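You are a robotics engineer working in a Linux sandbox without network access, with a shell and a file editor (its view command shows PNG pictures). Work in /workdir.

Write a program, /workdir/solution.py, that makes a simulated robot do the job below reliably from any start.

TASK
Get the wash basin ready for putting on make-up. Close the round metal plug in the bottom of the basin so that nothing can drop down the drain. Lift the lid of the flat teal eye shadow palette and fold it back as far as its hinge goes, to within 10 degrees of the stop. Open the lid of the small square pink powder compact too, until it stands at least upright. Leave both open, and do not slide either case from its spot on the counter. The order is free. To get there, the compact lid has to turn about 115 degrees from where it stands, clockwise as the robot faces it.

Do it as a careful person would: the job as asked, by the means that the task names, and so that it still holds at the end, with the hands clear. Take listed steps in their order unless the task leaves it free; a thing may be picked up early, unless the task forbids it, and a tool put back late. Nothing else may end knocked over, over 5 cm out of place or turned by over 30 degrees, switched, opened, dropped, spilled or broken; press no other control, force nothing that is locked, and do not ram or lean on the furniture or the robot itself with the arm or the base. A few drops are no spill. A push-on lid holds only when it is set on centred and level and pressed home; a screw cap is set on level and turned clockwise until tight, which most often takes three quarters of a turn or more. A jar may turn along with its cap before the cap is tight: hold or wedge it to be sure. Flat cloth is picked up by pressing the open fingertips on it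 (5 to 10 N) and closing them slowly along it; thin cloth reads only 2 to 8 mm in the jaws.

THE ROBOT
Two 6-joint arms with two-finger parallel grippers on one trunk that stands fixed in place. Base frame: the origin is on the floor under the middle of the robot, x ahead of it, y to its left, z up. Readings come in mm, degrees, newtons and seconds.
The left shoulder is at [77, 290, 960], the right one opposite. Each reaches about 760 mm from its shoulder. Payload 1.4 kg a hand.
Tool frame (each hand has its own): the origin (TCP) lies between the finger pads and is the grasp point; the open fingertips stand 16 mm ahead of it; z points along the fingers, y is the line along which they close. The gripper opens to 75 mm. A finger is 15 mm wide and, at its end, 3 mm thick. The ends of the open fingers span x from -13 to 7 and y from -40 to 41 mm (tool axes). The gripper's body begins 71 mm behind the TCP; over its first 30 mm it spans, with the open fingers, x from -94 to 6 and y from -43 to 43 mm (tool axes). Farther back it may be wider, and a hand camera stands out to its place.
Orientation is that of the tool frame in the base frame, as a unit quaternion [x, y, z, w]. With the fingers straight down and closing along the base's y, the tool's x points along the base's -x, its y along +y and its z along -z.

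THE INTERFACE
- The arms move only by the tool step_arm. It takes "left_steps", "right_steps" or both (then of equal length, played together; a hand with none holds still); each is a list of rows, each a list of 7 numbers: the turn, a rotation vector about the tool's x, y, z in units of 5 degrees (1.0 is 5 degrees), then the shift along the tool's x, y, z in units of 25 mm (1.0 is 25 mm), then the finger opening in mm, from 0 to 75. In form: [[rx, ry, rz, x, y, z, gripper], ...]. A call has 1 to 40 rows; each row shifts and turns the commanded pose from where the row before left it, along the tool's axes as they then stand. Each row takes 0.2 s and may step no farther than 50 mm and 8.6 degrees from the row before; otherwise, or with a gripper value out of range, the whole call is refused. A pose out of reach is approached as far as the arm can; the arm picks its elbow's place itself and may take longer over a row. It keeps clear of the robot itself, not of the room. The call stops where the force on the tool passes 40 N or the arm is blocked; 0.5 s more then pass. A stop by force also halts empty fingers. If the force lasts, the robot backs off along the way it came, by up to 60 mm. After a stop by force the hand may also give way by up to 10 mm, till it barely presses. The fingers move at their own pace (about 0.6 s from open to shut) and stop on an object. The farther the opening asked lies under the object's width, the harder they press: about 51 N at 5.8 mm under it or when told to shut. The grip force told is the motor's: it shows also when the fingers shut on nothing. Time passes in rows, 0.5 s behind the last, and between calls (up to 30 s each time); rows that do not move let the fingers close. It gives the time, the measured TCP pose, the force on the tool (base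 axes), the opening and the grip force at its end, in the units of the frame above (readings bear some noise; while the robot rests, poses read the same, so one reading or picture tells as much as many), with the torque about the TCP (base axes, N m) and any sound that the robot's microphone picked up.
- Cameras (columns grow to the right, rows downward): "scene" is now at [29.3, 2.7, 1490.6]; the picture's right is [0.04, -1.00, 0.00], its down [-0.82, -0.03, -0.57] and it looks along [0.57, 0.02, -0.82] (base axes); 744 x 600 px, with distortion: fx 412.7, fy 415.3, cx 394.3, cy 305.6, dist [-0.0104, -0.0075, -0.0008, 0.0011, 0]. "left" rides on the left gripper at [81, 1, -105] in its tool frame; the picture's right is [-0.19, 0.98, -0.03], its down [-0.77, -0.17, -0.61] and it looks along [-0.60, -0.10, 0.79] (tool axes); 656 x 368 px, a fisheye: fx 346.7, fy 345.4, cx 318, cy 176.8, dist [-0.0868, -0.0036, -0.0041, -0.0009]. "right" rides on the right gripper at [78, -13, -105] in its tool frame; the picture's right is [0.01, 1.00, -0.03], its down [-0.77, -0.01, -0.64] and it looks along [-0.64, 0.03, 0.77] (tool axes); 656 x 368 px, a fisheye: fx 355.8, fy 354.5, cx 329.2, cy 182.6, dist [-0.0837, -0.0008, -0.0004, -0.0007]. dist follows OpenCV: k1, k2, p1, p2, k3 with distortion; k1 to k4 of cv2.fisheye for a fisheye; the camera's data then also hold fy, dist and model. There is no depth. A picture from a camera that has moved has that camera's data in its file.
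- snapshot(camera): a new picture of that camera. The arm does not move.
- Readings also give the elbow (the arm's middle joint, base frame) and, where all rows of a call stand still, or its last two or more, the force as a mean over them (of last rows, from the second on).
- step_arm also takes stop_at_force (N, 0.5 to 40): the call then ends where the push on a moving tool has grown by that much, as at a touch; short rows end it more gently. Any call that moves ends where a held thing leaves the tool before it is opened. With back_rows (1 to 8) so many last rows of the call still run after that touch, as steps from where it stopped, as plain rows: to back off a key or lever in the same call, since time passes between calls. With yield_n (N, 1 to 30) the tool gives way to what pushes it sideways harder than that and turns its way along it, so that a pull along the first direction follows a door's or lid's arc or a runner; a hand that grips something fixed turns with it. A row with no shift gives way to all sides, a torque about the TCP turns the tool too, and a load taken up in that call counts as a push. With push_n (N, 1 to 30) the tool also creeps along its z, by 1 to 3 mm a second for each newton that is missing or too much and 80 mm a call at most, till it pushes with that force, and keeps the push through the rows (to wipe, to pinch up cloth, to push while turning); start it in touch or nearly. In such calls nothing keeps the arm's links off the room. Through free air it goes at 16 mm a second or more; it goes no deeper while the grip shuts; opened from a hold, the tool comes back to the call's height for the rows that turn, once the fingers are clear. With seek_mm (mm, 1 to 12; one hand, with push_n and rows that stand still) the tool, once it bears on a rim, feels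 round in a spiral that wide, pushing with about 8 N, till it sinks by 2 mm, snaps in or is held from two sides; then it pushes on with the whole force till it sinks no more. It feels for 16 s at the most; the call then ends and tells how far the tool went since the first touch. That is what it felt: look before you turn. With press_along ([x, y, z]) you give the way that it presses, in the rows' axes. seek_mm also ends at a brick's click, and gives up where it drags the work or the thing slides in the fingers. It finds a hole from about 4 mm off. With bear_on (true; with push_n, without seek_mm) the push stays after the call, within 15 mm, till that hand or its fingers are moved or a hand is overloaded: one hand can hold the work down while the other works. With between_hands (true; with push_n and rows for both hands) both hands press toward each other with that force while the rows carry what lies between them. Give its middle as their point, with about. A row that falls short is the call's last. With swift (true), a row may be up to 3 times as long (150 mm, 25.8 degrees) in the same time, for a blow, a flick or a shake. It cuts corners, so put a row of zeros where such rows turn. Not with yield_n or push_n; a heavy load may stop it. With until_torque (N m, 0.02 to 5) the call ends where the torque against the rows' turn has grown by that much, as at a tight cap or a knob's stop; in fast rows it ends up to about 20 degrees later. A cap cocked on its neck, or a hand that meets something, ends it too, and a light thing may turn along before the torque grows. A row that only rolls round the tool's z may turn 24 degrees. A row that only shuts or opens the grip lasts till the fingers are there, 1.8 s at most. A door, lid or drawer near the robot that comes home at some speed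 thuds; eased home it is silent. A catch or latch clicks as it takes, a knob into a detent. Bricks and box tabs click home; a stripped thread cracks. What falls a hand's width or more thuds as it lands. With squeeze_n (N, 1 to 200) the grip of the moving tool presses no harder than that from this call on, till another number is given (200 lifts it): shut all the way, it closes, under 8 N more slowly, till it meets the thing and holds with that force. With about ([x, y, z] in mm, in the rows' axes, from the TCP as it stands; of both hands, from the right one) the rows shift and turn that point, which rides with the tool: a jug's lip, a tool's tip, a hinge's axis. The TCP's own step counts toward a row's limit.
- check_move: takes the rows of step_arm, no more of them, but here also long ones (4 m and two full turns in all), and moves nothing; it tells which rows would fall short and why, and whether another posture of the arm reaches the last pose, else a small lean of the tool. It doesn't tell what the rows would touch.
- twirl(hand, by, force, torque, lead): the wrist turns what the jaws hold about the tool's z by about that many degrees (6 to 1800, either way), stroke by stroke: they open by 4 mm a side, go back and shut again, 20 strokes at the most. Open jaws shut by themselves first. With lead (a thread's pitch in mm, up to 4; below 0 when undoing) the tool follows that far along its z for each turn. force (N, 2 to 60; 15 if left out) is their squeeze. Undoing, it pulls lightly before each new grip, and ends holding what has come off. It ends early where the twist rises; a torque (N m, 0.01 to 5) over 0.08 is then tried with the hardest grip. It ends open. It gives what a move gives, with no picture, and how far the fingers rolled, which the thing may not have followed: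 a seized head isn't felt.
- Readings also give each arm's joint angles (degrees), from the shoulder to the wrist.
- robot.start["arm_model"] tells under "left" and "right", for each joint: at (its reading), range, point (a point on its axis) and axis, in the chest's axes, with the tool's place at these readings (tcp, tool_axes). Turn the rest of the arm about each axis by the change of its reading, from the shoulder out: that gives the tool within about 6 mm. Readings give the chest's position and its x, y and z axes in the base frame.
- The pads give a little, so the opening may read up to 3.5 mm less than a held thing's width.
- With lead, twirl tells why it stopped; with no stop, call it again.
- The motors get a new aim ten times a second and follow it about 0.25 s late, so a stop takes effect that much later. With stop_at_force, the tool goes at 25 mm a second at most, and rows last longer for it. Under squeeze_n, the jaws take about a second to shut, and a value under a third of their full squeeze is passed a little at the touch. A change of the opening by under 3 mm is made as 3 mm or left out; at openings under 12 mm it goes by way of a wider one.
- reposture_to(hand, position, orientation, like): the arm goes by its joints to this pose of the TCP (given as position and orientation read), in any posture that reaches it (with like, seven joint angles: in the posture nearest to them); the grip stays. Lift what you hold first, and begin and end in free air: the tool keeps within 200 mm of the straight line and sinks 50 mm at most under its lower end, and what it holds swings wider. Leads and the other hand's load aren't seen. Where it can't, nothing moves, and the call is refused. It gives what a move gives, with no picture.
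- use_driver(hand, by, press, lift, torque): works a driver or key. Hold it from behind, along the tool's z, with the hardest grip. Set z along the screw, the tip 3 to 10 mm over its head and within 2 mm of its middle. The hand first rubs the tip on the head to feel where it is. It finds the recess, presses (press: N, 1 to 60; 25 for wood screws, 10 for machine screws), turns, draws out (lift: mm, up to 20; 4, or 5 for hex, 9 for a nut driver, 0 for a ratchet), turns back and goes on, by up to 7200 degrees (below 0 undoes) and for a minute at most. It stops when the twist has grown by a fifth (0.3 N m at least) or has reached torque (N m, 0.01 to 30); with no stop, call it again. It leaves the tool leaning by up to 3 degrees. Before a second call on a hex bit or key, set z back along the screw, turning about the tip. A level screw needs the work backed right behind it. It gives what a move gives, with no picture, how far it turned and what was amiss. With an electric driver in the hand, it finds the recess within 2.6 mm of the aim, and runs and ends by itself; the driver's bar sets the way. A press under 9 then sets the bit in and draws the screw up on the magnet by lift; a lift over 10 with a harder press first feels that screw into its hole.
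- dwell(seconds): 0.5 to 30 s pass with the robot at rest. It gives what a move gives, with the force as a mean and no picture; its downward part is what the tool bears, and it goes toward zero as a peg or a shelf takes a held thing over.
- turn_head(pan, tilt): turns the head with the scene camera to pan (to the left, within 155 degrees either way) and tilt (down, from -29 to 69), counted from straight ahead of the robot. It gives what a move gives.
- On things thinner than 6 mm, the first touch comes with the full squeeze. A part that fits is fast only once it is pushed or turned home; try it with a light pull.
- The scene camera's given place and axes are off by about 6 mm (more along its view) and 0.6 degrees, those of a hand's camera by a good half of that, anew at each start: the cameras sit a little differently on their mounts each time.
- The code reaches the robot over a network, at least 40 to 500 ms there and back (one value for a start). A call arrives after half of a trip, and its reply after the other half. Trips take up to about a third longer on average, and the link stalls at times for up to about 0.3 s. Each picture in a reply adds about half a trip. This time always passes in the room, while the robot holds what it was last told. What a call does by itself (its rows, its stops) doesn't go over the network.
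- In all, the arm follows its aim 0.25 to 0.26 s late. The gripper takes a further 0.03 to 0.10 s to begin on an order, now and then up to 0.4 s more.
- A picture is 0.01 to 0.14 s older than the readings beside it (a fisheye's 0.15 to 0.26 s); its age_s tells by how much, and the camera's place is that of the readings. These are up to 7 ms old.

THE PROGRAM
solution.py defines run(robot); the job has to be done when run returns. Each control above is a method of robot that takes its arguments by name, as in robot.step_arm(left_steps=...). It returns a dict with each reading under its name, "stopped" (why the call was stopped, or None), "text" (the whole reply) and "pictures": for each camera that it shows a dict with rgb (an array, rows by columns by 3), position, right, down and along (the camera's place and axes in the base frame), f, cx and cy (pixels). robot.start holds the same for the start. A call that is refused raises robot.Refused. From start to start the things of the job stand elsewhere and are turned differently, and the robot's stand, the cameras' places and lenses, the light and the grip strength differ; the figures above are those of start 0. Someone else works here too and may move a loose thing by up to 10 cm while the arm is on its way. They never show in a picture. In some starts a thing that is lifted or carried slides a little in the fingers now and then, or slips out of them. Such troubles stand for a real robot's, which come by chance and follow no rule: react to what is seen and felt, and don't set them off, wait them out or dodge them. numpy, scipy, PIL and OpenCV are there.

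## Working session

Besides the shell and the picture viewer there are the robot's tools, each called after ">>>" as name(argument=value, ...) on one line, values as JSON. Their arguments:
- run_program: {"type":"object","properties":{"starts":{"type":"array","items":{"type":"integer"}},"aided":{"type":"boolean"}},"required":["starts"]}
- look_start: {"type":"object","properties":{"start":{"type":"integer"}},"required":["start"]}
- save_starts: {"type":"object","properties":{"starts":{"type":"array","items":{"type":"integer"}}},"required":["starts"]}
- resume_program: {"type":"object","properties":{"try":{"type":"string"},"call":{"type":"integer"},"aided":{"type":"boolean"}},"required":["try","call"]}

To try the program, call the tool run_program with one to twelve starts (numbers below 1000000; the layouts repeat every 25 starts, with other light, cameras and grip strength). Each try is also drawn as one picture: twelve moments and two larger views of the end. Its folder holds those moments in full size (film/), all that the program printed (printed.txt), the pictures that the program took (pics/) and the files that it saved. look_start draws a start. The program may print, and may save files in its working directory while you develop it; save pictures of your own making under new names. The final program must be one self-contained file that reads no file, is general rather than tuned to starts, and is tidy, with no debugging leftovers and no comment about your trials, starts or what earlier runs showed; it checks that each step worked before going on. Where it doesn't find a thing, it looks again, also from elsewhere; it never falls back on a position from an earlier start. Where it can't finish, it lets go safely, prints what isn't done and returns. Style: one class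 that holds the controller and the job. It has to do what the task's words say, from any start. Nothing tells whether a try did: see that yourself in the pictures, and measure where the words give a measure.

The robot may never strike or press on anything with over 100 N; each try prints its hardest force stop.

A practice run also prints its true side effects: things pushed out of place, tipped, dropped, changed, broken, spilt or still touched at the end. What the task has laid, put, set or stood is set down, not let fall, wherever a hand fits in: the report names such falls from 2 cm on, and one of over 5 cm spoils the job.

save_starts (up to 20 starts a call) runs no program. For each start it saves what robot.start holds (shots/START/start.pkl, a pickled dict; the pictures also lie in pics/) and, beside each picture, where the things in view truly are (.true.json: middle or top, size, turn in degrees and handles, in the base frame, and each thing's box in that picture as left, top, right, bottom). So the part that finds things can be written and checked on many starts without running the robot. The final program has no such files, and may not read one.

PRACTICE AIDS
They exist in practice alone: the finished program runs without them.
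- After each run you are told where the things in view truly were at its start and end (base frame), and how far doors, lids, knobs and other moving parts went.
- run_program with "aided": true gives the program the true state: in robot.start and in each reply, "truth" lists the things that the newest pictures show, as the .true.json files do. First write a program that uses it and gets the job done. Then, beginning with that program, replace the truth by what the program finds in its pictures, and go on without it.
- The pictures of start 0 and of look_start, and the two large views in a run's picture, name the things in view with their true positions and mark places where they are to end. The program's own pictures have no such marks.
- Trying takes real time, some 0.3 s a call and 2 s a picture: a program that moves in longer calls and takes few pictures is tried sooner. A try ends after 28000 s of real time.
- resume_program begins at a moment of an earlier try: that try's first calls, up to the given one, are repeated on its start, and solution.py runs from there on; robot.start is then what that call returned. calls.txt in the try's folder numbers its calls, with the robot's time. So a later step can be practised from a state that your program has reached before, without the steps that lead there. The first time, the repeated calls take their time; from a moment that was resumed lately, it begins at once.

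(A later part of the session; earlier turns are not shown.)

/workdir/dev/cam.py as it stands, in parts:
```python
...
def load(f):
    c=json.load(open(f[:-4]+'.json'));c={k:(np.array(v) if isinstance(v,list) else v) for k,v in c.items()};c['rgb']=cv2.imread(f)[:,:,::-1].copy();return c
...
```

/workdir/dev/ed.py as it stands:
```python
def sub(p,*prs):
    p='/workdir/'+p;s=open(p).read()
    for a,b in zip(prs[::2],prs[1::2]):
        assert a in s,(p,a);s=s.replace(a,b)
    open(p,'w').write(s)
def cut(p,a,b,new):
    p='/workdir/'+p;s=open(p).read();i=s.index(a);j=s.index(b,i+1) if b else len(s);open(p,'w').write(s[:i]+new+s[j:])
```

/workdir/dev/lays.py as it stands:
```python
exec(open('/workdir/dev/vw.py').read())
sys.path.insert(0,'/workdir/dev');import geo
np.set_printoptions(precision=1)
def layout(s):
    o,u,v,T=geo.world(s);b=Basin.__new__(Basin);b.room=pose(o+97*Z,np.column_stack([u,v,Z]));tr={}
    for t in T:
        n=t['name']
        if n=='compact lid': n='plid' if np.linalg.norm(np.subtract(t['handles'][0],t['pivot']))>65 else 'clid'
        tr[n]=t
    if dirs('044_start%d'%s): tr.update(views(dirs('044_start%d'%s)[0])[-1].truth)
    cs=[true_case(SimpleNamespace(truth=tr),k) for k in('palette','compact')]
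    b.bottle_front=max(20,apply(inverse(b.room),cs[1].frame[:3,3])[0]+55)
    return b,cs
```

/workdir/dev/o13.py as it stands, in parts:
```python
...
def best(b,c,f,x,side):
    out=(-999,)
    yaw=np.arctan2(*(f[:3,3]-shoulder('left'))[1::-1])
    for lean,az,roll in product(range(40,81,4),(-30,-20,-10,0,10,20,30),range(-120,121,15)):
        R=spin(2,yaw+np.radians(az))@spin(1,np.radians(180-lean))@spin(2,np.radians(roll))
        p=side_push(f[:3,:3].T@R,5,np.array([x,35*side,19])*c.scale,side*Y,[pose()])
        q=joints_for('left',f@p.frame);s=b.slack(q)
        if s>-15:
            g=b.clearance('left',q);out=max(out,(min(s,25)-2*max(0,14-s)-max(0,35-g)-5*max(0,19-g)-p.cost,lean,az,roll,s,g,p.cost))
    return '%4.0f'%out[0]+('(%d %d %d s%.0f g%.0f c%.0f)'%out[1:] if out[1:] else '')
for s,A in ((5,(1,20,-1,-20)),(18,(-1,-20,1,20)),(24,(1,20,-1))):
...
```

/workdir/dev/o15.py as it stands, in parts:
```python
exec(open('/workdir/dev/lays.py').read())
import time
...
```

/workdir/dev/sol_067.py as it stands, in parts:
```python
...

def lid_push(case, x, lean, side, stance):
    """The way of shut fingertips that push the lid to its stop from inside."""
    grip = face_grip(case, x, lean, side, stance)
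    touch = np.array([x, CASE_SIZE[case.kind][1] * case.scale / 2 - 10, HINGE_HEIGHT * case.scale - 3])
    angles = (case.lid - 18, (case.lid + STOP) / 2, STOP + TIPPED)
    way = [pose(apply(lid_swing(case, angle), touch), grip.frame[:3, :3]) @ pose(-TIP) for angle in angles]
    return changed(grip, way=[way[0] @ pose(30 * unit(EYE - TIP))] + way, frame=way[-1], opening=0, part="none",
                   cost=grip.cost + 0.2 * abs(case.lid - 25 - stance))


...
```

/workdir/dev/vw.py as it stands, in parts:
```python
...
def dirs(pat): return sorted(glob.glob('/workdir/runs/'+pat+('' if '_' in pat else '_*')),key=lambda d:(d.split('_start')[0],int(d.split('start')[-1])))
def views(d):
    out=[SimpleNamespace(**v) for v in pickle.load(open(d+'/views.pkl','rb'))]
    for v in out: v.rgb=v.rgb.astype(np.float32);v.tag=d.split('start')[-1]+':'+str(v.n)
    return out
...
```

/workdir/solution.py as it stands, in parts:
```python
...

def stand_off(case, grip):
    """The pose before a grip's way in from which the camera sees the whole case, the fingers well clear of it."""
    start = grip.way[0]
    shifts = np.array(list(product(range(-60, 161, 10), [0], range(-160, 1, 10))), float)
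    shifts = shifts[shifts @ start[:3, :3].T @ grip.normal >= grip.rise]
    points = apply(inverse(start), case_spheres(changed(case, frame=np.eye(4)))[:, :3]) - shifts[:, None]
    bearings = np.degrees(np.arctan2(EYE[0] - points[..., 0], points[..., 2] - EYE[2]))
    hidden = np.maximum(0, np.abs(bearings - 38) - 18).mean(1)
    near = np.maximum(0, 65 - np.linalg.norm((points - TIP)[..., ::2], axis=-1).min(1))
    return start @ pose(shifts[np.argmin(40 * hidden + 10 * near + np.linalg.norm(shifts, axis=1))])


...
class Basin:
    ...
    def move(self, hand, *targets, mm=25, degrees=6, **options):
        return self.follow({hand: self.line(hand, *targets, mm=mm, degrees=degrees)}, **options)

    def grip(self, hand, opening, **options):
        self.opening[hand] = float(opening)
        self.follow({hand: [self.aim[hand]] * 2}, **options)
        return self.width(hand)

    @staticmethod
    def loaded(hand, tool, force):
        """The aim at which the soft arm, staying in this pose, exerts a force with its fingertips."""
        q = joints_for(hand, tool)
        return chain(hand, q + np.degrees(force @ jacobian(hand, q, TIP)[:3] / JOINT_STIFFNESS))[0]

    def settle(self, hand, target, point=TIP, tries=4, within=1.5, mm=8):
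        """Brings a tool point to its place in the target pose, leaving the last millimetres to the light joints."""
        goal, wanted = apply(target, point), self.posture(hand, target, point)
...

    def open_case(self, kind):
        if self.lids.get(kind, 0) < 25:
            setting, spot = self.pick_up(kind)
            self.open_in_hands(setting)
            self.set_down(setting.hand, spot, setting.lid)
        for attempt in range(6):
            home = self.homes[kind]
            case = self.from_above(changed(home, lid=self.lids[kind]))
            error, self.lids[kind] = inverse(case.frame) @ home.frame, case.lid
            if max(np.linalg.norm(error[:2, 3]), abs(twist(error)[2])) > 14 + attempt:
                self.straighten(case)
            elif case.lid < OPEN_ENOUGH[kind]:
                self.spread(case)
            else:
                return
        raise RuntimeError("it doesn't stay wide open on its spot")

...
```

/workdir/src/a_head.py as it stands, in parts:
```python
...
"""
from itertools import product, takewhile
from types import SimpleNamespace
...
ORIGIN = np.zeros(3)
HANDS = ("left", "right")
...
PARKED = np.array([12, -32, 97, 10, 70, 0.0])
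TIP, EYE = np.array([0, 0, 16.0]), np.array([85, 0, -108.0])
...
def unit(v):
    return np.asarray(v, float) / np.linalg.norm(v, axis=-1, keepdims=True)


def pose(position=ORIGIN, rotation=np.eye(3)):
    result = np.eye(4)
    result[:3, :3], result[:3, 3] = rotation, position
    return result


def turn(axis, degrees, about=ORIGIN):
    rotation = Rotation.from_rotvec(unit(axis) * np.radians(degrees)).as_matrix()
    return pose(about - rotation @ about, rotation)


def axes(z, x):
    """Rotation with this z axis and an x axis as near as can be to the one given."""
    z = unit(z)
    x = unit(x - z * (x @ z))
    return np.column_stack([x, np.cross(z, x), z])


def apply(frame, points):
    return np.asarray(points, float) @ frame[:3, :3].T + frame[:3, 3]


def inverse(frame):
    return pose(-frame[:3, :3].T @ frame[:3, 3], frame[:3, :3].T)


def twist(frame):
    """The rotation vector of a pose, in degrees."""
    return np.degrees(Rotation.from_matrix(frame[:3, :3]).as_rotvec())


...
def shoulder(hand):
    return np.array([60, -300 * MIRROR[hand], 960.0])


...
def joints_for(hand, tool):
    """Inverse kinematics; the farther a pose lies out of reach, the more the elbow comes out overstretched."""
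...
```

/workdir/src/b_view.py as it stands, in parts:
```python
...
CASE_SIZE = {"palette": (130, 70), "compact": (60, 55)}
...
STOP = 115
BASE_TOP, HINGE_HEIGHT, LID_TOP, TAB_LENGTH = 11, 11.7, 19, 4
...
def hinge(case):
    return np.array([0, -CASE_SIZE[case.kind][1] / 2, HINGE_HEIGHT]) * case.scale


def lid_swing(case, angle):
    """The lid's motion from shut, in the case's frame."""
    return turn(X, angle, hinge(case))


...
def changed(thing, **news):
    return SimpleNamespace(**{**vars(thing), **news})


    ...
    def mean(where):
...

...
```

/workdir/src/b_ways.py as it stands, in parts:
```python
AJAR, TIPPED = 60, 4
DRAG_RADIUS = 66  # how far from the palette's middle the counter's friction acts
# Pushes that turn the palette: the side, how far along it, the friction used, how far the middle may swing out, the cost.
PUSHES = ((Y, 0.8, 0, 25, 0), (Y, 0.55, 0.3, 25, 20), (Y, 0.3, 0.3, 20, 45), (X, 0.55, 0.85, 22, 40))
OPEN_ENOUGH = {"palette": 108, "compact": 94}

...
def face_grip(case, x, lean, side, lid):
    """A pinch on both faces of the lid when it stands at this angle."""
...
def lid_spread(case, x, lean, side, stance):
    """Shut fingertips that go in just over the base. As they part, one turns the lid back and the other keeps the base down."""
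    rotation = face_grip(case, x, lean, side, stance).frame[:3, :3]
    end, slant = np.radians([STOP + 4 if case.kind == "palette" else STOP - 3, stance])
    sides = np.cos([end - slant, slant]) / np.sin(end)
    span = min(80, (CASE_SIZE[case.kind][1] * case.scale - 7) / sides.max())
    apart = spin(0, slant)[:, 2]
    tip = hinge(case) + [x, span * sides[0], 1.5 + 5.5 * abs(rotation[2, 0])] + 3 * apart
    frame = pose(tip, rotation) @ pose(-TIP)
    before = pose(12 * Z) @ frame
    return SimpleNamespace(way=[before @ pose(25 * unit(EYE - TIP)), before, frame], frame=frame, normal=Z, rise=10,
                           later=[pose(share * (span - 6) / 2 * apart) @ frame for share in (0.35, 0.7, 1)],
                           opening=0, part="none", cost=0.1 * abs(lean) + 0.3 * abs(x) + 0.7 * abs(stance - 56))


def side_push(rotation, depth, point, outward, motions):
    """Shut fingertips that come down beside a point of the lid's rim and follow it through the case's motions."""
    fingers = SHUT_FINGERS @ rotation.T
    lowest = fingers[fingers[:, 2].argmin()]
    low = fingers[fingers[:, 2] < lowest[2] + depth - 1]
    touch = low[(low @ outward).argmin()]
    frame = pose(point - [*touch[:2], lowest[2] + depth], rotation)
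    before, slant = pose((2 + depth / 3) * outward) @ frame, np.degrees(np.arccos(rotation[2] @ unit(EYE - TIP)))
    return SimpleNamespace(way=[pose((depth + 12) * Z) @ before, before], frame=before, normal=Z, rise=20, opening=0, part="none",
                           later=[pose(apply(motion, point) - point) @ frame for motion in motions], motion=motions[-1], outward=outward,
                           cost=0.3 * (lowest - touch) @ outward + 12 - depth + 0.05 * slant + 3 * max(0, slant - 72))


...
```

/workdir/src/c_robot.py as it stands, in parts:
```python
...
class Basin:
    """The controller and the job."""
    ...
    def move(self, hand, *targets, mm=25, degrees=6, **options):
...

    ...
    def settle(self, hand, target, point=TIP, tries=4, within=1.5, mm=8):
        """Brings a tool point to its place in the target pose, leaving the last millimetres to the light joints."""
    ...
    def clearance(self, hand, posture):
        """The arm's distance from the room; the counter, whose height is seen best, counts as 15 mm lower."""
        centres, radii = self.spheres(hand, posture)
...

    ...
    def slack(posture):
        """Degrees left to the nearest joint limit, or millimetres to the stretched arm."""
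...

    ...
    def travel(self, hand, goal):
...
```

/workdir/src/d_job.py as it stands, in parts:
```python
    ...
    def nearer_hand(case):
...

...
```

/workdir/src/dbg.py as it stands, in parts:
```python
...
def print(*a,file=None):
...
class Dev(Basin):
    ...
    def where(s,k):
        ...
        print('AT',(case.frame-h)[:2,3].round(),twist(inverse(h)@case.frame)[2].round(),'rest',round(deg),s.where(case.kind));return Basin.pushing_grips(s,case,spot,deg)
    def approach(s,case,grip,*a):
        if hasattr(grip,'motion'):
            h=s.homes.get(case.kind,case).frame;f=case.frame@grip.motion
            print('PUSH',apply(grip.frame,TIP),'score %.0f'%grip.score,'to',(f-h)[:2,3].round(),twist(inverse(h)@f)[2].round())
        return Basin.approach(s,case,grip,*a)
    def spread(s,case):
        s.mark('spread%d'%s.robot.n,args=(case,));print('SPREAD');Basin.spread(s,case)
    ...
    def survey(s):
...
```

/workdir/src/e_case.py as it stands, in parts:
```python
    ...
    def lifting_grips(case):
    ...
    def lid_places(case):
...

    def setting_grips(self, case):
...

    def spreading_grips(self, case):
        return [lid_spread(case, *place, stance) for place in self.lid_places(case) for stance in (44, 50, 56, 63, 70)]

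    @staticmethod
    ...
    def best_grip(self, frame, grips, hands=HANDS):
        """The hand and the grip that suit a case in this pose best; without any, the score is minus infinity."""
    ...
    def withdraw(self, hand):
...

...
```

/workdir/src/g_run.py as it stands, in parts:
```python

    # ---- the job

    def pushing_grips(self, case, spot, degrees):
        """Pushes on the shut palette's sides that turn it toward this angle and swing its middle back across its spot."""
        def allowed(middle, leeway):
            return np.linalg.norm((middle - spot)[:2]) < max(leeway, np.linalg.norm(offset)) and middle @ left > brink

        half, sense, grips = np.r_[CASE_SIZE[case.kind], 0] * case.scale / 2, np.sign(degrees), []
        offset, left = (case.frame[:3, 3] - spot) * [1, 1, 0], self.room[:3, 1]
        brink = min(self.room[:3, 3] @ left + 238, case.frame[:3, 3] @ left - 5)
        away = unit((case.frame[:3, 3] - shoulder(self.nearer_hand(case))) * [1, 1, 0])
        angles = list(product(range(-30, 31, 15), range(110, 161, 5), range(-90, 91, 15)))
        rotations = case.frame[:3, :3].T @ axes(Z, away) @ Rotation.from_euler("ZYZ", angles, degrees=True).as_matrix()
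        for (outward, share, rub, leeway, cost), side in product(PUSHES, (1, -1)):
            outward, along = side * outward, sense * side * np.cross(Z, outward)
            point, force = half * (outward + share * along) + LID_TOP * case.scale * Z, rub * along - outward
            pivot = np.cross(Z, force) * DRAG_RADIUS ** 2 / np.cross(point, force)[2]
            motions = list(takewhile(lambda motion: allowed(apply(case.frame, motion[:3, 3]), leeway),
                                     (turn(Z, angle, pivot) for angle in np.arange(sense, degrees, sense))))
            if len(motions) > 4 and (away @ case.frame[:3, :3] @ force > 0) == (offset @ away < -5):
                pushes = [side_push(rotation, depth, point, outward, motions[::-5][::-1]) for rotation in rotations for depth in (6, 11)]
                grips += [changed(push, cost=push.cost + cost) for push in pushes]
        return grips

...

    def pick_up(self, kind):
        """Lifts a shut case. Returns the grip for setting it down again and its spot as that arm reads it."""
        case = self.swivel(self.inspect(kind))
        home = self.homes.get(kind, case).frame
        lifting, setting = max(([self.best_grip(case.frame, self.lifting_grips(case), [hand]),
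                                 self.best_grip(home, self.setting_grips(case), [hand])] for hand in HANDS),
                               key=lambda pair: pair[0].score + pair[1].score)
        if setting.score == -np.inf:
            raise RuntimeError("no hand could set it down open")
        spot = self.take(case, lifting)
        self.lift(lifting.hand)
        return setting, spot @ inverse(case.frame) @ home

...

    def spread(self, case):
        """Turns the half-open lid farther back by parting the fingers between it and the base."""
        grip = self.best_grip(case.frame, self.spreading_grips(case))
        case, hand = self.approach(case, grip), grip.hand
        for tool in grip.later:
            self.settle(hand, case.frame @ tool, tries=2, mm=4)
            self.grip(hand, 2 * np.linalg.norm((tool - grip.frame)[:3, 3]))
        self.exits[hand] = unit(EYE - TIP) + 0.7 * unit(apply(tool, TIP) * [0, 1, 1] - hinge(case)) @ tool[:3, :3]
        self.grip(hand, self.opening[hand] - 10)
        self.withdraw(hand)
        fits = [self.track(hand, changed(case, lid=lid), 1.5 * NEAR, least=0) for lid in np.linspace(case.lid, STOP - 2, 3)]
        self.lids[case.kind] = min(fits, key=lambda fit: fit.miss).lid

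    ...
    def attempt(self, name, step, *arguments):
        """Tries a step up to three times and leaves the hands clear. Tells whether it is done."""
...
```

```bash
cd /workdir && cat > /tmp/e.py <<'E'
exec(open('/workdir/dev/ed.py').read())
cut('src/g_run.py','    # ---- the job','    def pick_up','''    # ---- turning the palette

    def pushing_rotations(self, case, step):
        """Turns of the tool, in the base frame, with the fingers slanting down toward a case."""
        angles = list(product(range(-30, 31, step), range(110, 161, 5), range(-90, 91, 15)))
        toward = axes(Z, case.frame[:3, 3] - shoulder(self.nearer_hand(case)))
        return toward @ Rotation.from_euler("ZYZ", angles, degrees=True).as_matrix()

    def turning_plan(self, case, spot, degrees, ease):
        """The cost and the first of up to three pushes that turn the palette by an angle and keep it on its spot."""
        def stray(frame):
            left = apply(inverse(self.room) @ frame, corners)[:, 1]
            out = np.linalg.norm(frame[:2, 3] - spot[:2])
            return 3 + max(0, out - 18) ** 2 / 8 + max(0, left.max() - 346) + 2 * max(0, 240 - left.mean())

        corners = np.r_[CASE_SIZE[case.kind], 0] * case.scale / 2 * list(product((-1, 1), (-1, 1), [0]))
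        away = unit((spot - shoulder(self.nearer_hand(case)))[:2])
        pushes, plans = [push for sixths in range(1, 7) for push in rim_pushes(case, degrees * sixths / 6)], []
        for plan in (plan for count in (1, 2, 3) for plan in product(pushes, repeat=count)):
            if abs(sum(push.degrees for push in plan) - degrees) < 0.1:
                frames = list(accumulate([case.frame] + [push.motion for push in plan], np.matmul))
                offset = frames[-1][:2, 3] - spot[:2]
                plans.append((sum(map(stray, frames[1:])) + 0.4 * np.linalg.norm(offset) + 0.4 * max(0, offset @ away), plan, frames))
        best = (np.inf, None)
        for cost, plan, frames in sorted(plans, key=lambda item: item[0]):
            for push, *ends in zip(plan, frames, frames[1:]):
                for frame in ends:
                    if cost < min(best[0], 120):
                        tip = apply(frame, push.point + push.outward * (5 + 12 * max(0, frame[:2, :3] @ push.outward @ away)))
                        cost += 0.4 * max(0, 15 - ease(*(tip[:2] / 8).round() * 8))
            if cost < min(best[0], 120):
                best = cost, plan[0]
        return best

    def swivel(self, case):
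        """Turns the palette on its spot if the jaws can't get across it as it lies. Returns it as it then lies."""
        def score(frame):
            return self.best_grip(frame, grips, [hand]).score

        @cache
        def ease(x, y):
            pokes = [side_push(rotation, 6, LID_TOP * Z, ORIGIN, []) for rotation in self.pushing_rotations(case, 30)]
            return self.best_grip(pose([x, y, spot[2]]), pokes, [hand]).score

        grips, hand = self.lifting_grips(case), self.nearer_hand(case)
        spot = self.homes.get(case.kind, case).frame[:3, 3]
        for count in range(8):
            if case.kind == "compact" or score(case.frame) > (-8 - 2 * count if count else -22):
                break
            plans, home = [], pose(spot, case.frame[:3, :3])
            for sense in (1, -1):
                angle = max(range(10, 91, 10), key=lambda angle: score(home @ turn(Z, sense * (angle - 5))) - 0.8 * angle)
                plans.append(self.turning_plan(case, spot, sense * angle, ease))
            push = min(plans, key=lambda plan: plan[0])[1]
            if push is None:
                break
            motions = [turn(Z, angle, push.pivot) for angle in np.linspace(0, push.degrees, 5)[1:]]
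            ways = product(case.frame[:3, :3].T @ self.pushing_rotations(case, 15), (6, 11))
            grip = self.best_grip(case.frame, [side_push(*way, push.point, push.outward, motions) for way in ways], [hand])
            frame = self.approach(case, grip).frame
            for tool in grip.later:
                self.settle(hand, frame @ tool, tries=2, within=3, mm=4)
            self.move(hand, pose(30 * Z) @ self.aim[hand], mm=8)
            self.withdraw(hand)
            self.travel(hand, PARKED)
            found = self.spot(case.kind)
            case = changed(found, frame=found.frame @ turn(Z, 180 * (found.frame[:3, 1] @ case.frame[:3, 1] < 0)))
        return case

    # ---- the job

''')
cut('src/b_ways.py',"# Pushes that turn the palette","OPEN_ENOUGH","")
sub('src/b_ways.py','def side_push','''def rim_pushes(case, degrees):
    """Pushes on the sides of a shut case that turn it by an angle, each about the pivot that friction gives it."""
    half = np.r_[CASE_SIZE[case.kind], 0] * case.scale / 2
    for (normal, share, rub), side in product(((Y, 0.8, 0), (Y, 0.55, 0.3), (Y, 0.3, 0.3), (X, 0.55, 0.85)), (1, -1)):
        outward, along = side * normal, np.sign(degrees) * side * np.cross(Z, normal)
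        point, force = half * (outward + share * along) + LID_TOP * case.scale * Z, rub * along - outward
        pivot = np.cross(Z, force) * DRAG_RADIUS ** 2 / np.cross(point, force)[2]
        yield SimpleNamespace(point=point, outward=outward, pivot=pivot, degrees=degrees, motion=turn(Z, degrees, pivot))


def side_push''',', motion=motions[-1], outward=outward,',',')
sub('src/a_head.py','from itertools import product, takewhile','from functools import cache\nfrom itertools import accumulate, product')
cut('src/dbg.py','    def pushing_grips','    def spread','''    def turning_plan(s,case,spot,deg,ease):
        h=s.homes.get(case.kind,case).frame;r=Basin.turning_plan(s,case,spot,deg,ease)
        if deg>0: print('AT',(case.frame-h)[:2,3].round(),twist(inverse(h)@case.frame)[2].round(),s.where(case.kind))
        if r[1]: f=case.frame@r[1].motion;print('  PLAN',deg,'cost %.0f'%r[0],r[1].point[:2].round(),'to',(f-h)[:2,3].round(),twist(inverse(h)@f)[2].round())
        return r
''')
E
python /tmp/e.py; cat > dev/o14.py <<'E'
exec(open('/workdir/dev/lays.py').read())
import time
_sp=side_push
def side_push(r,d,p,o,m): return changed(_sp(r,d,p,o,m),motion=m[-1] if m else 0)
for s in map(int,sys.argv[1:]):
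    b,(c,_)=layout(s);b.held={};b.homes={'palette':c};b.aim={'left':pose()};t=time.time();cur=[c];cs=[]
    def plan(*a): r=Basin.turning_plan(b,*a);cs.append((a[2],round(min(999,r[0]))));return r
    def approach(case,p):
        if p.score==-np.inf: raise RuntimeError
        f=case.frame@p.motion;cur[0]=changed(case,frame=f);r=inverse(b.room)@f;q=joints_for('left',case.frame@p.frame);q2=joints_for('left',case.frame@p.later[-1])
        print(s,cs[-2:],apply(p.frame,TIP),'s%.0f g%.0f'%(min(b.slack(q),b.slack(q2)),min(b.clearance('left',q),b.clearance('left',q2))),'->',r[:2,3],(f-c.frame)[:2,3],twist(inverse(c.frame)@f)[2].round(),round(max(-99,b.best_grip(f,b.lifting_grips(c)).score)),'%.0fs'%(time.time()-t));return case
    b.turning_plan=plan;b.approach=approach;b.settle=b.move=b.withdraw=b.travel=lambda *a,**k:0;b.spot=lambda k:cur[0]
    try: b.swivel(c)
    except RuntimeError: print(s,'stuck')
E
python dev/o14.py 3 5 11 > /tmp/a & python dev/o14.py 18 23 24; wait; cat /tmp/a
```

```text
23 [(50, 23), (-50, 18)] [24.3 47.3 12.3] s63 g36 -> [-64.9 253.7] [17.7 10.2] -8.0 -99 10s
23 [(60, 42), (-40, 12)] [-13.  -56.1  13.4] s31 g34 -> [-94.9 240.5] [-13.2  -0.5] -22.0 -99 18s
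23 [(70, 34), (-30, 10)] [22.5 49.  12.7] s61 g39 -> [-70.8 245.6] [11.2  2.7] -32.0 -99 24s
23 [(80, 82), (-20, 9)] [-42.  -54.8  11.2] s36 g40 -> [-97.4 246.2] [-15.2   5.4] -48.0 12 32s
24 [(50, 62), (-80, 999)] [-73.2 -17.8  16.8] s34 g33 -> [-18.9 241.4] [ -6.4 -21.9] 17.0 -99 11s
24 [(40, 51), (-10, 11)] [-31.1 -45.4  11.5] s31 g34 -> [-16.8 258.9] [ 6.2 -9.6] 7.0 -99 18s
24 [(50, 85), (-90, 999)] [-40.5  50.9  15.2] s12 g10 -> [-34.4 235.5] [-22.1 -16.7] 23.0 -30 24s
24 [(30, 13), (-10, 6)] [-13.4 -43.4  11.8] s26 g54 -> [-34.2 262.6] [-5.   4.2] 13.0 -99 30s
24 [(40, 30), (-90, 999)] [-75.8 -17.6  11.5] s35 g34 -> [-23.9 247.5] [ -6.5 -13.9] 27.0 -44 35s
24 [(30, 26), (-10, 6)] [-29.5 -43.7  11.8] s27 g42 -> [-24.9 265.1] [3.8 0.3] 17.0 -99 40s
24 [(40, 48), (-10, 17)] [-45.6 -44.1  11.5] s24 g34 -> [-18.8 278.8] [17.1  7.1] 7.0 -99 46s
24 [(50, 78), (-90, 999)] [-39.3  57.3  16.7] s9 g1 -> [-42.6 242.1] [-24.3  -6.5] 32.0 -4 51s
3 [(90, 999), (-40, 45)] [-37.  -56.   12.6] s32 g38 -> [-90.9 264.9] [-21.5  -7.2] -13.0 -99 17s
3 [(90, 999), (-30, 41)] [14.7 35.1 18. ] s59 g19 -> [-51.9 269.9] [17.7 -4.2] -28.0 -99 26s
3 [(90, 999), (-20, 13)] [-31.6 -55.3  12.1] s30 g36 -> [-85.3 275.9] [-15.3   3.5] -48.0 15 34s
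5 [(70, 78), (-60, 47)] [-61.8 -53.1  17.5] s12 g22 -> [-84.1 252.7] [-27.    8.8] -20.0 -99 10s
5 [(90, 80), (-40, 17)] [40.3 45.3 17.1] s25 g20 -> [-42.1 266.6] [13.2 -9.7] -47.0 -18 17s
5 [(10, 38), (-10, 4)] [-31.9 -52.9  16. ] s20 g32 -> [-58.8 266.6] [1.  1.7] -57.0 7 23s
11 [(50, 19), (-50, 24)] [-76.7 -19.3  11.4] s65 g36 -> [-13.7 258.3] [ 14.5 -18. ] 17.0 -9 10s
```

```bash
cd /workdir && cat > /tmp/e.py <<'E'
exec(open('/workdir/dev/ed.py').read())
sub('src/g_run.py','''                angle = max(range(10, 91, 10), key=lambda angle: score(home @ turn(Z, sense * (angle - 5))) - 0.8 * angle)
                plans.append(self.turning_plan(case, spot, sense * angle, ease))
''','''                worth, angle = max((score(home @ turn(Z, sense * angle)) - angle, angle) for angle in range(5, 91, 5))
                if worth > -100:
                    plans.append(self.turning_plan(case, spot, sense * (angle + 4), ease))
''','plans, home = [], pose','plans, home = [(np.inf, None)], pose',
'''        def stray(frame):
''','''        def stray(before, frame):
''','''            out = np.linalg.norm(frame[:2, 3] - spot[:2])
            return 3 + max''','''            out, way = np.linalg.norm(frame[:2, 3] - [spot[:2], before[:2, 3]], axis=1)
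            return 4 + 0.2 * way + max''','map(stray, frames[1:])','map(stray, frames, frames[1:])')
sub('src/dbg.py',"if deg>0: print('AT'","print('AT'")
E
python /tmp/e.py;python dev/o14.py 3 5 11 > /tmp/a & python dev/o14.py 18 23 24; wait; cat /tmp/a
```

```text
18 [(59, 115), (-74, 999)] [-80.1 -18.4  17.4] s23 g29 -> [ 30.8 233.8] [-13.5 -20.9] 20.0 -99 13s
18 [(39, 60), (-89, 999)] [ 57.9 -47.8  11.7] s24 g23 -> [ 38.2 259.6] [10.5 -8.6] 39.0 -99 23s
18 [(-89, 999), (19, 42)] [-37.4  54.9  17.9] s15 g16 -> [ 32.3 239.9] [ -7.9 -17.8] 52.0 -8 30s
23 [(49, 40), (-49, 35)] [58.1 47.1 13.7] s60 g30 -> [-71.2 245.5] [10.8  2.6] -8.0 -99 13s
23 [(59, 49), (-34, 22)] [-51.9 -54.6  11.2] s27 g40 -> [-101.8  244.1] [-19.8   3.6] -31.0 -1 21s
24 [(44, 61), (-84, 999)] [-73.2 -17.8  16.8] s34 g33 -> [-20.3 243.8] [ -6.  -19.1] 15.0 -99 12s
24 [(29, 44), (-94, 999)] [ 54.7 -44.6  10.4] s12 g27 -> [-14.8 272.1] [16.1 -0.6] 34.0 -76 21s
24 [(9, 27), (-9, 37)] [-74.9 -15.4  11.5] s31 g34 -> [ -4.9 264.6] [ 19.  -12.6] 43.0 -32 29s
24 [(9, 38), (-9, 31)] [-31.6 -45.6  11.2] s22 g38 -> [-10.3 279.5] [24.2  2.3] 34.0 -99 36s
24 [(9, 44), (-9, 72)] [-73.9 -14.   11.5] s29 g34 -> [ -0.5 272.1] [27.1 -9.6] 43.0 -46 43s
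24 [(9, 56), (-9, 61)] [-30.5  51.5  16.4] s17 g14 -> [ -1.7 256.3] [ 16.3 -21.1] 52.0 -19 50s
3 [(94, 999), (-44, 69)] [-37.  -56.   12.6] s32 g38 -> [-93.1 264.3] [-23.7  -7.7] -15.0 -99 19s
3 [(-44, 69), (-29, 54)] [14.8 34.8 17.6] s62 g20 -> [-68.  268.2] [ 1.5 -5.1] -24.0 -99 31s
3 [(-29, 54), (-19, 30)] [-34.7 -55.1  11. ] s32 g35 -> [-84.2 268.4] [-14.6  -4.1] -34.0 5 40s
5 [(69, 97), (-54, 62)] [-61.8 -53.1  17.5] s12 g22 -> [-81.4 253.5] [-24.5   7.5] -18.0 -99 12s
5 [(94, 999), (-39, 30)] [56.5 43.9 15.9] s14 g18 -> [-44.7 256. ] [  4.1 -15.7] -44.0 -29 20s
5 [(-39, 30), (-14, 11)] [-54.3 -58.4  12.1] s26 g35 -> [-63.8 261.5] [-6.1  1.4] -58.0 -2 26s
11 [(44, 31), (-54, 47)] [-76.7 -19.3  11.4] s65 g36 -> [-15.6 260.3] [ 12.5 -16.1] 15.0 -13 13s
11 [(29, 20), (-69, 63)] [73.1 17.2 16.6] s43 g32 -> [-36.7 276.9] [-9.4 -0.7] 34.0 -3 22s
```

```bash
cd /workdir && cat > /tmp/e.py <<'E'
exec(open('/workdir/dev/ed.py').read())
sub('src/g_run.py','for sense in (1, -1):','for sense in senses:','for angle in range(5, 91, 5))','for angle in range(10, 91, 5))',
'''        spot = self.homes.get(case.kind, case).frame[:3, 3]
''','''        spot, senses = self.homes.get(case.kind, case).frame[:3, 3], (1, -1)
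''','''            motions = [turn''','''            senses = [np.sign(push.degrees)]
            motions = [turn''','0.4 * max(0, offset @ away)','max(0, offset @ away)')
E
python /tmp/e.py; python dev/o14.py 24; cat > dev/j8.py <<'E'
def job(b):
    b.survey()
    b.attempt("palette", b.open_case, "palette")
E
src/mk j8
```

```text
24 [(44, 61), (-84, 999)] [-73.2 -17.8  16.8] s34 g33 -> [-20.3 243.8] [ -6.  -19.1] 15.0 -99 12s
24 [(-84, 999), (np.float64(29.0), 52)] [ 54.7 -44.6  10.4] s19 g39 -> [-15.2 264.9] [11.2 -5.9] 29.0 -99 18s
24 [(np.float64(29.0), 52), (np.float64(14.0), 38)] [-33.   50.4  17.4] s15 g18 -> [-22.  241.2] [ -8.9 -20.1] 43.0 -2 23s
```

>>> run_program(starts=[24,5], aided=true)

```text
start 24: the program ran to its end; ended at 501 s after 251 calls; force stops 0; side effects: none; picture: runs/074_start24/film.png
truly, at the start (base frame, mm): basin stopper middle [623.0, -31.0, 706.0], slid to 14.0 (shut 0.0, open 14.0); compact lid middle [766.0, 190.0, 820.0], turned to -0.0 degrees (shut 0.0, open 115.0); compact lid middle [371.0, -82.0, 819.0], turned to -0.0 degrees (shut 0.0, open 115.0); powder compact middle [371.0, -82.0, 809.0], turned 7.0 degrees; soap pump middle [565.0, -241.0, 978.0], slid to -0.0 (shut 0.0, open 12.0); soap bottle middle [563.0, -248.0, 880.0], turned -134.0 degrees; bath soap box middle [617.0, -310.0, 1060.0], turned -129.0 degrees; small rubber duck middle [650.0, -251.0, 1064.0], turned -159.0 degrees; tip-out tray middle [490.0, 127.0, 670.0], turned to -0.0 degrees (shut 0.0, open 40.0); cold basin tap middle [689.0, -192.0, 852.0], turned to 0.0 degrees (shut 0.0, open 120.0); toothbrush middle [697.0, -243.0, 1135.0], turned -39.0 degrees
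truly, at the end (base frame, mm): basin stopper middle [623.0, -31.0, 706.0], slid to 14.0 (shut 0.0, open 14.0); compact lid middle [724.0, 173.0, 848.0], turned to 115.0 degrees (shut 0.0, open 115.0); compact lid middle [371.0, -82.0, 819.0], turned to -0.0 degrees (shut 0.0, open 115.0); bathroom light switch middle [620.0, 396.0, 1208.0], turned to 50.0 degrees (shut 0.0, open 50.0); fan switch middle [661.0, 363.0, 1199.0], turned to -0.0 degrees (shut 0.0, open 50.0); toothbrush middle [697.0, -243.0, 1135.0], turned -39.0 degrees; bath soap box middle [617.0, -310.0, 1060.0], turned -129.0 degrees; small rubber duck middle [650.0, -251.0, 1064.0], turned -159.0 degrees; soap pump middle [565.0, -241.0, 978.0], slid to -0.0 (shut 0.0, open 12.0)
truly, parts that move: basin stopper slides from 0 (shut) to 14 (open) mm: 14 at the start, 14 to 14 on the way, 14 at the end; compact lid turns from 0 (shut) to 115 (open) degrees: -0 at the start, -0 to -0 on the way, -0 at the end; compact lid turns from 0 (shut) to 115 (open) degrees: -0 at the start, -0 to -0 on the way, -0 at the end; soap pump slides from 0 (shut) to 12 (open) mm: -0 at the start, -0 to -0 on the way, -0 at the end; tip-out tray turns from 0 (shut) to 40 (open) degrees: -0 at the start, -0 to -0 on the way, -0 at the end; cold basin tap turns from 0 (shut) to 120 (open) degrees: 0 at the start, 0 to 0 on the way, 0 at the end; bathroom light switch turns from 0 (shut) to 50 (open) degrees: 50 at the start, 50 to 50 on the way, 50 at the end; fan switch turns from 0 (shut) to 50 (open) degrees: -0 at the start, -0 to -0 on the way, -0 at the end

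start 5: the program ran to its end; ended at 505 s after 247 calls; force stops 0; side effects: none; picture: runs/074_start5/film.png
truly, at the start (base frame, mm): basin stopper middle [613.0, -42.0, 701.0], slid to 14.0 (shut 0.0, open 14.0); compact lid middle [751.0, 192.0, 816.0], turned to -0.0 degrees (shut 0.0, open 115.0); compact lid middle [317.0, -76.0, 814.0], turned to -0.0 degrees (shut 0.0, open 115.0); powder compact middle [318.0, -75.0, 805.0], turned -54.0 degrees; tip-out tray middle [492.0, 125.0, 666.0], turned to -0.0 degrees (shut 0.0, open 40.0); soap pump middle [585.0, -295.0, 973.0], slid to -0.0 (shut 0.0, open 12.0); soap bottle middle [579.0, -300.0, 876.0], turned -169.0 degrees; bath soap box middle [588.0, -319.0, 1056.0], turned -133.0 degrees; small rubber duck middle [626.0, -263.0, 1059.0], turned -163.0 degrees
truly, at the end (base frame, mm): basin stopper middle [613.0, -42.0, 701.0], slid to 14.0 (shut 0.0, open 14.0); compact lid middle [772.0, 188.0, 843.0], turned to 51.5 degrees (shut 0.0, open 115.0); compact lid middle [317.0, -76.0, 814.0], turned to -0.0 degrees (shut 0.0, open 115.0); bathroom light switch middle [640.0, 385.0, 1204.0], turned to 50.0 degrees (shut 0.0, open 50.0); fan switch middle [678.0, 349.0, 1194.0], turned to -0.0 degrees (shut 0.0, open 50.0); toothbrush middle [673.0, -258.0, 1131.0], turned -43.0 degrees; bath soap box middle [588.0, -319.0, 1056.0], turned -133.0 degrees; small rubber duck middle [626.0, -263.0, 1059.0], turned -163.0 degrees; right mirror door middle [549.0, -297.0, 1729.0], slid to 0.0 (shut 0.0, open 225.0)
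truly, parts that move: basin stopper slides from 0 (shut) to 14 (open) mm: 14 at the start, 14 to 14 on the way, 14 at the end; compact lid turns from 0 (shut) to 115 (open) degrees: -0 at the start, -0 to -0 on the way, -0 at the end; compact lid turns from 0 (shut) to 115 (open) degrees: -0 at the start, -0 to -0 on the way, -0 at the end; tip-out tray turns from 0 (shut) to 40 (open) degrees: -0 at the start, -0 to -0 on the way, -0 at the end; soap pump slides from 0 (shut) to 12 (open) mm: -0 at the start, -0 to -0 on the way, -0 at the end; bathroom light switch turns from 0 (shut) to 50 (open) degrees: 50 at the start, 50 to 50 on the way, 50 at the end; fan switch turns from 0 (shut) to 50 (open) degrees: -0 at the start, -0 to -0 on the way, -0 at the end; right mirror door slides from 0 (shut) to 225 (open) mm: 0 at the start, 0 to 0 on the way, 0 at the end
```

```bash
cd /workdir && dev/tr 074
```

```text
== runs/074_start24 251 500.4 s step_arm
ROOM [ 1.1  2.1 -3. ] -0.1
AT [0. 0.] 0.0 true -0 off [0. 0. 0.] yaw 0
  PLAN 49 cost 93 [-65. -19.] to [ -6. -21.] 16.0
AT [0. 0.] 0.0 true -0 off [0. 0. 0.] yaw 0
AT [ 11. -12.] 29.0 true -0 off [ 10. -10.   0.] yaw 30
  PLAN 19.0 cost 58 [ 19. -34.] to [18. -8.] 33.0
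AT [16. -8.] 34.0 true -0 off [14. -8.  0.] yaw 34
  PLAN 14.0 cost 49 [-35.  34.] to [ -3. -24.] 48.0
136 TEXT left hand out of reach, approached as far as the arm can: row 10 (row 10: the arm is stretched; short by 5.0 mm and 0.0 degrees)
SETTING (0, 40, -1) 119 15
DOWN palette 119
SEEN palette lid 117 [6. 0.] 2.0 true 115 off [ 7. -4.  0.] yaw 1
== runs/074_start5 247 505.1 s step_arm
ROOM [-2.4 -1.6  2. ] -0.0
AT [0. 0.] 0.0 true -0 off [0. 0. 0.] yaw 0
AT [0. 0.] 0.0 true -0 off [0. 0. 0.] yaw 0
  PLAN -59 cost 98 [-54. -36.] to [-26.   8.] -20.0
AT [-12.   9.] -25.0 true -0 off [-13.   9.   0.] yaw -25
  PLAN -34.0 cost 48 [-53. -36.] to [-19.  13.] -30.0
AT [-17.  15.] -36.0 true -0 off [-18.  16.   0.] yaw -37
  PLAN -19.0 cost 29 [20. 36.] to [3. 2.] -46.0
SETTING (0, 15, -1) 45 -53
DOWN palette 45
SEEN palette lid 52 [ 5. -2.] 0.0 true 52 off [ 4. -2. -1.] yaw 1
SPREAD
Trying again: palette, as the palette is out of the fingers' reach.
SEEN palette lid 52 [ 5. -2.] 0.0 true 52 off [ 4. -2. -1.] yaw 1
SPREAD
Trying again: palette, as the palette is out of the fingers' reach.
SEEN palette lid 52 [ 5. -2.] 0.0 true 52 off [ 4. -2. -1.] yaw 1
SPREAD
Not done: palette, as the palette is out of the fingers' reach.
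```

```bash
cd /workdir && python - <<'E'
s=open('runs/070_start0/solution.py').read()
for a,b in (('def lid_push','def stand_off'),('    def pushing_grips','    @staticmethod'),('    def push','    def open_case')):
    i=s.find(a if 'def push' not in a or 'ing' in a else a+'(')
    if i<0: print('no',a);continue
    print(s[i:s.index(b,i)])
E
grep -n "PUSH\|SEEN" runs/070_start{0,12,13}/track.txt | cut -c1-120
```

```text
def lid_push(case, x, lean, side, stance):
    """The way of shut fingertips that push the lid farther back from inside."""
    grip = face_grip(case, x, lean, side, stance)
    touch = np.array([x, CASE_SIZE[case.kind][1] * case.scale / 2 - 10, HINGE_HEIGHT * case.scale - 6])
    end = OPEN_ENOUGH[case.kind] + 7
    angles = (case.lid - 15, (case.lid + end) / 2, end)
    way = [pose(apply(lid_swing(case, angle), touch), grip.frame[:3, :3]) @ pose(-TIP) for angle in angles]
    return changed(grip, way=[way[0] @ pose(30 * unit(EYE - TIP))] + way, frame=way[-1], opening=0, part="none",
                   cost=grip.cost + 0.2 * abs(case.lid - 25 - stance))



no     def pushing_grips
no     def push
```

```bash
cd /workdir && cat > /tmp/e.py <<'E'
exec(open('/workdir/dev/ed.py').read())
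sub('src/b_ways.py','DRAG_RADIUS = 66','DRAG_RADIUS = 46',
'''    before = pose(12 * Z) @ frame
''','''    before, openings = pose(12 * Z) @ frame, (span - 6) * np.array([0.35, 0.7, 1])
''','''later=[pose(share * (span - 6) / 2 * apart) @ frame for share in (0.35, 0.7, 1)],''','''later=[pose(opening / 2 * apart) @ frame for opening in openings], openings=openings,''',
'def rim_pushes','''def lid_push(case, x, lean, side, stance, lever):
    """Shut fingertips that push the lid back from inside, while its own weight keeps the base down."""
    rotation = face_grip(case, x, lean, side, stance).frame[:3, :3]
    frame, *later = (pose(apply(lid_swing(case, angle), hinge(case) + [x, lever, 0]), rotation) @ pose(-TIP)
                     for angle in np.linspace(case.lid - np.degrees(10 / lever), STOP + np.degrees(2 / lever), 4))
    return SimpleNamespace(way=[frame @ pose(25 * unit(EYE - TIP)), frame], frame=frame, normal=Z, rise=10, later=later,
                           openings=[0] * 3, opening=0, part="none",
                           cost=0.1 * abs(lean) + 0.5 * abs(x) + 0.3 * max(0, stance + 25 - case.lid) + 45 - 0.4 * lever)


def rim_pushes''')
sub('src/e_case.py','''        return [lid_spread(case, *place, stance) for place in self.lid_places(case) for stance in (44, 50, 56, 63, 70)]
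''','''        places = list(self.lid_places(case))
        return ([lid_spread(case, *place, stance) for place in places for stance in (44, 50, 56, 63, 70)]
                + [lid_push(case, *place, *way) for place in places for way in product((18, 26, 34, 50), (30, 45))])
''')
sub('src/g_run.py','''        for tool in grip.later:
            self.settle(hand, case.frame @ tool, tries=2, mm=4)
            self.grip(hand, 2 * np.linalg.norm((tool - grip.frame)[:3, 3]))
''','''        for tool, opening in zip(grip.later, grip.openings):
            self.settle(hand, case.frame @ tool, tries=2, mm=4)
            self.grip(hand, opening)
''','self.grip(hand, self.opening[hand] - 10)','self.grip(hand, max(0, opening - 10))',
'''        self.exits[hand] = unit(EYE - TIP) + 0.7 * unit(apply(tool, TIP) * [0, 1, 1] - hinge(case)) @ tool[:3, :3]''','''        self.exits[hand] = unit(EYE - TIP) + 0.7 * lid_swing(case, STOP / 2)[:3, 1] @ tool[:3, :3]''',
'by parting the fingers between it and the base','with the fingers between it and the base')
sub('src/dbg.py',"    def spread(s,case):","""    def approach(s,case,grip,*a):
        if hasattr(grip,'openings'): print('  WAY',apply(grip.frame,TIP),grip.frame[:3,2]*100,grip.openings[-1],'score %.0f'%grip.score)
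        return Basin.approach(s,case,grip,*a)
    def spread(s,case):""")
E
python /tmp/e.py; cat > dev/o16.py <<'E'
exec(open('/workdir/dev/lays.py').read())
for s in range(25):
    b,cs=layout(s);b.held={};o=''
    for c in cs:
        l,g=max(([b.best_grip(c.frame,b.lifting_grips(c),[h]) if c.kind=='compact' else SimpleNamespace(score=0),b.best_grip(c.frame,b.setting_grips(c),[h])] for h in HANDS),key=lambda p:p[0].score+p[1].score)
        p=b.best_grip(c.frame,b.spreading_grips(changed(c,lid=min(g.lid,85))))
        o+=' | %s set %4.0f %3d spread %4.0f %s'%(g.hand[0],g.score,g.lid,p.score,p.score>-999 and (p.hand[0],'open' if p.openings[-1] else 'push'))
    print('%2d'%s,o,flush=True)
E
python dev/o16.py;  python dev/o14.py 3 5 11 > /tmp/a & python dev/o14.py 18 23 24; wait; cat /tmp/a
```

```text
 0  | r set    2 119 spread   13 ('l', 'open') | l set   24 119 spread   24 ('r', 'open')
 1  | l set   23 119 spread -133 ('l', 'open') | r set   24 119 spread   23 ('l', 'open')
 2  | l set   12 119 spread    5 ('l', 'open') | r set   25 119 spread   17 ('r', 'open')
 3  | l set  -22  45 spread    4 ('l', 'open') | r set   14 103 spread   25 ('r', 'open')
 4  | l set   24 119 spread -inf False | l set   24 119 spread    4 ('r', 'open')
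 5  | l set  -40  45 spread  -24 ('l', 'push') | l set   24 119 spread   12 ('r', 'open')
 6  | l set   25 119 spread -inf False | l set   25 119 spread   19 ('r', 'open')
 7  | l set   20 119 spread   20 ('l', 'open') | l set   23 119 spread  -97 ('r', 'open')
 8  | l set   20 119 spread   -6 ('l', 'open') | l set   21 119 spread   20 ('r', 'open')
 9  | l set   21 119 spread  -87 ('l', 'push') | l set   22 119 spread   25 ('r', 'open')
10  | l set    1 119 spread   19 ('l', 'open') | r set   18 103 spread   24 ('l', 'open')
11  | l set   25 119 spread -inf False | l set   25 119 spread -inf False
12  | l set   20 119 spread   -6 ('l', 'open') | l set   20 119 spread   25 ('r', 'open')
13  | l set   24 119 spread -inf False | r set   -5  88 spread   24 ('l', 'open')
14  | l set   20 119 spread  -55 ('l', 'push') | r set   19 119 spread   24 ('l', 'open')
15  | l set   21 119 spread -136 ('l', 'push') | l set   25 119 spread   15 ('r', 'open')
16  | l set   20 119 spread -inf False | l set   25 119 spread  -81 ('r', 'push')
17  | l set   22 119 spread   11 ('l', 'open') | r set   18 119 spread   12 ('l', 'open')
18  | l set   -3 130 spread -inf False | l set   17 119 spread    2 ('r', 'open')
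19  | l set   23 119 spread -inf False | l set   24 119 spread  -48 ('r', 'open')
20  | l set   21 119 spread    2 ('l', 'open') | r set  -14  88 spread   24 ('l', 'open')
21  | l set   25 119 spread -inf False | l set   24 119 spread   25 ('r', 'open')
22  | l set   24 119 spread -inf False | r set   22 119 spread   25 ('l', 'open')
23  | l set  -14  53 spread   20 ('l', 'open') | r set   -1 103 spread   21 ('r', 'open')
24  | l set   20 119 spread -inf False | l set   25 119 spread   20 ('r', 'open')
18 [(59, 43), (-74, 51)] [-80.1 -18.4  17.4] s23 g29 -> [ 30.6 240.8] [ -8.4 -15.9] 30.0 -99 17s
18 [(-74, 51), (np.float64(29.0), 29)] [ 39.9 -48.3  11.7] s24 g37 -> [ 35.5 251.2] [  2.5 -12.4] 44.0 -33 22s
18 [(np.float64(29.0), 29), (np.float64(14.0), 20)] [-37.   53.1  17.7] s16 g22 -> [ 33.4 240.3] [ -6.9 -18.3] 58.0 -2 26s
23 [(49, 22), (-49, 19)] [40.6 47.1 13.7] s59 g30 -> [-64.9 250.5] [17.5  7. ] -25.0 -99 14s
23 [(-49, 19), (np.float64(-24.0), 11)] [-48.7 -52.7  12. ] s26 g43 -> [-83.4 249.7] [-1.   7.8] -49.0 12 18s
24 [(44, 32), (-84, 69)] [-73.2 -17.8  16.8] s34 g33 -> [-18.3 245.5] [ -3.4 -19. ] 29.0 -36 16s
24 [(-84, 69), (np.float64(14.0), 23)] [ 37.5 -45.4  10.4] s25 g35 -> [-15.1 257. ] [  6.4 -12.1] 43.0 -14 21s
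24 [(np.float64(14.0), 23), (np.float64(14.0), 23)] [-31.6  50.   16.2] s25 g21 -> [-15.4 245.1] [ -1.4 -21.2] 57.0 1 26s
3 [(94, 999), (-44, 37)] [-37.  -56.   12.6] s32 g38 -> [-87.1 267.9] [-17.5  -4.5] -22.0 -39 26s
3 [(-44, 37), (np.float64(-24.0), 32)] [-77.5  17.9   9.6] s51 g37 -> [-91.8 282.5] [-21.5  10.4] -46.0 17 31s
5 [(69, 44), (-54, 33)] [-61.8 -53.1  17.5] s12 g22 -> [-75.6 257.9] [-17.3   6.8] -27.0 -99 16s
5 [(-54, 33), (np.float64(-29.0), 15)] [23.9 46.9 12.7] s26 g29 -> [-52.3 264.1] [ 4.1 -4.5] -46.0 -5 21s
11 [(44, 20), (-54, 22)] [-76.7 -19.3  11.4] s64 g36 -> [-14.  262.5] [ 13.9 -13.8] 29.0 4 13s
```

```bash
cd /workdir && ls shots | wc -l; python - <<'E'
exec(open('/workdir/dev/vw.py').read())
import json
P={};C={}
for f in glob.glob('shots/*/pics/*.true.json'):
    s=int(f.split('/')[1]);T=json.load(open(f));T=T if isinstance(T,list) else T.get('things',T)
    for t in T:
        if t['name']=='eye shadow palette': P[s]=t['size']
        if t['name']=='powder compact': C[s]=t['size']
for d in dirs('044')+dirs('07*'):
    try: t=views(d)[-1].truth
    except Exception: continue
    if 'eye shadow palette' in t: P.setdefault(int(d.split('start')[1]),t['eye shadow palette']['size'])
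print(sorted((v,k) for k,v in P.items()));print(sorted(v[0] for v in C.values()))
E
```

```text
25
[([121.0, 65.0, 10.0], 14), ([122.0, 66.0, 10.0], 7), ([122.0, 66.0, 10.0], 8), ([124.0, 67.0, 10.0], 2), ([125.0, 67.0, 11.0], 11), ([126.0, 68.0, 11.0], 15), ([127.0, 68.0, 11.0], 10), ([127.0, 68.0, 11.0], 24), ([129.0, 69.0, 11.0], 0), ([129.0, 69.0, 11.0], 21), ([129.0, 70.0, 11.0], 6), ([130.0, 70.0, 11.0], 9), ([131.0, 70.0, 11.0], 17), ([131.0, 71.0, 11.0], 3), ([132.0, 71.0, 11.0], 12), ([133.0, 72.0, 11.0], 5), ([133.0, 72.0, 11.0], 13), ([135.0, 72.0, 11.0], 1), ([135.0, 73.0, 11.0], 20), ([135.0, 73.0, 11.0], 22), ([137.0, 74.0, 12.0], 18), ([139.0, 75.0, 12.0], 4), ([140.0, 75.0, 12.0], 23)]
[55.0, 56.0, 57.0, 57.0, 57.0, 58.0, 59.0, 59.0, 59.0, 59.0, 59.0, 60.0, 61.0, 61.0, 61.0, 62.0, 62.0, 62.0, 63.0, 63.0, 64.0, 64.0, 64.0, 65.0]
```

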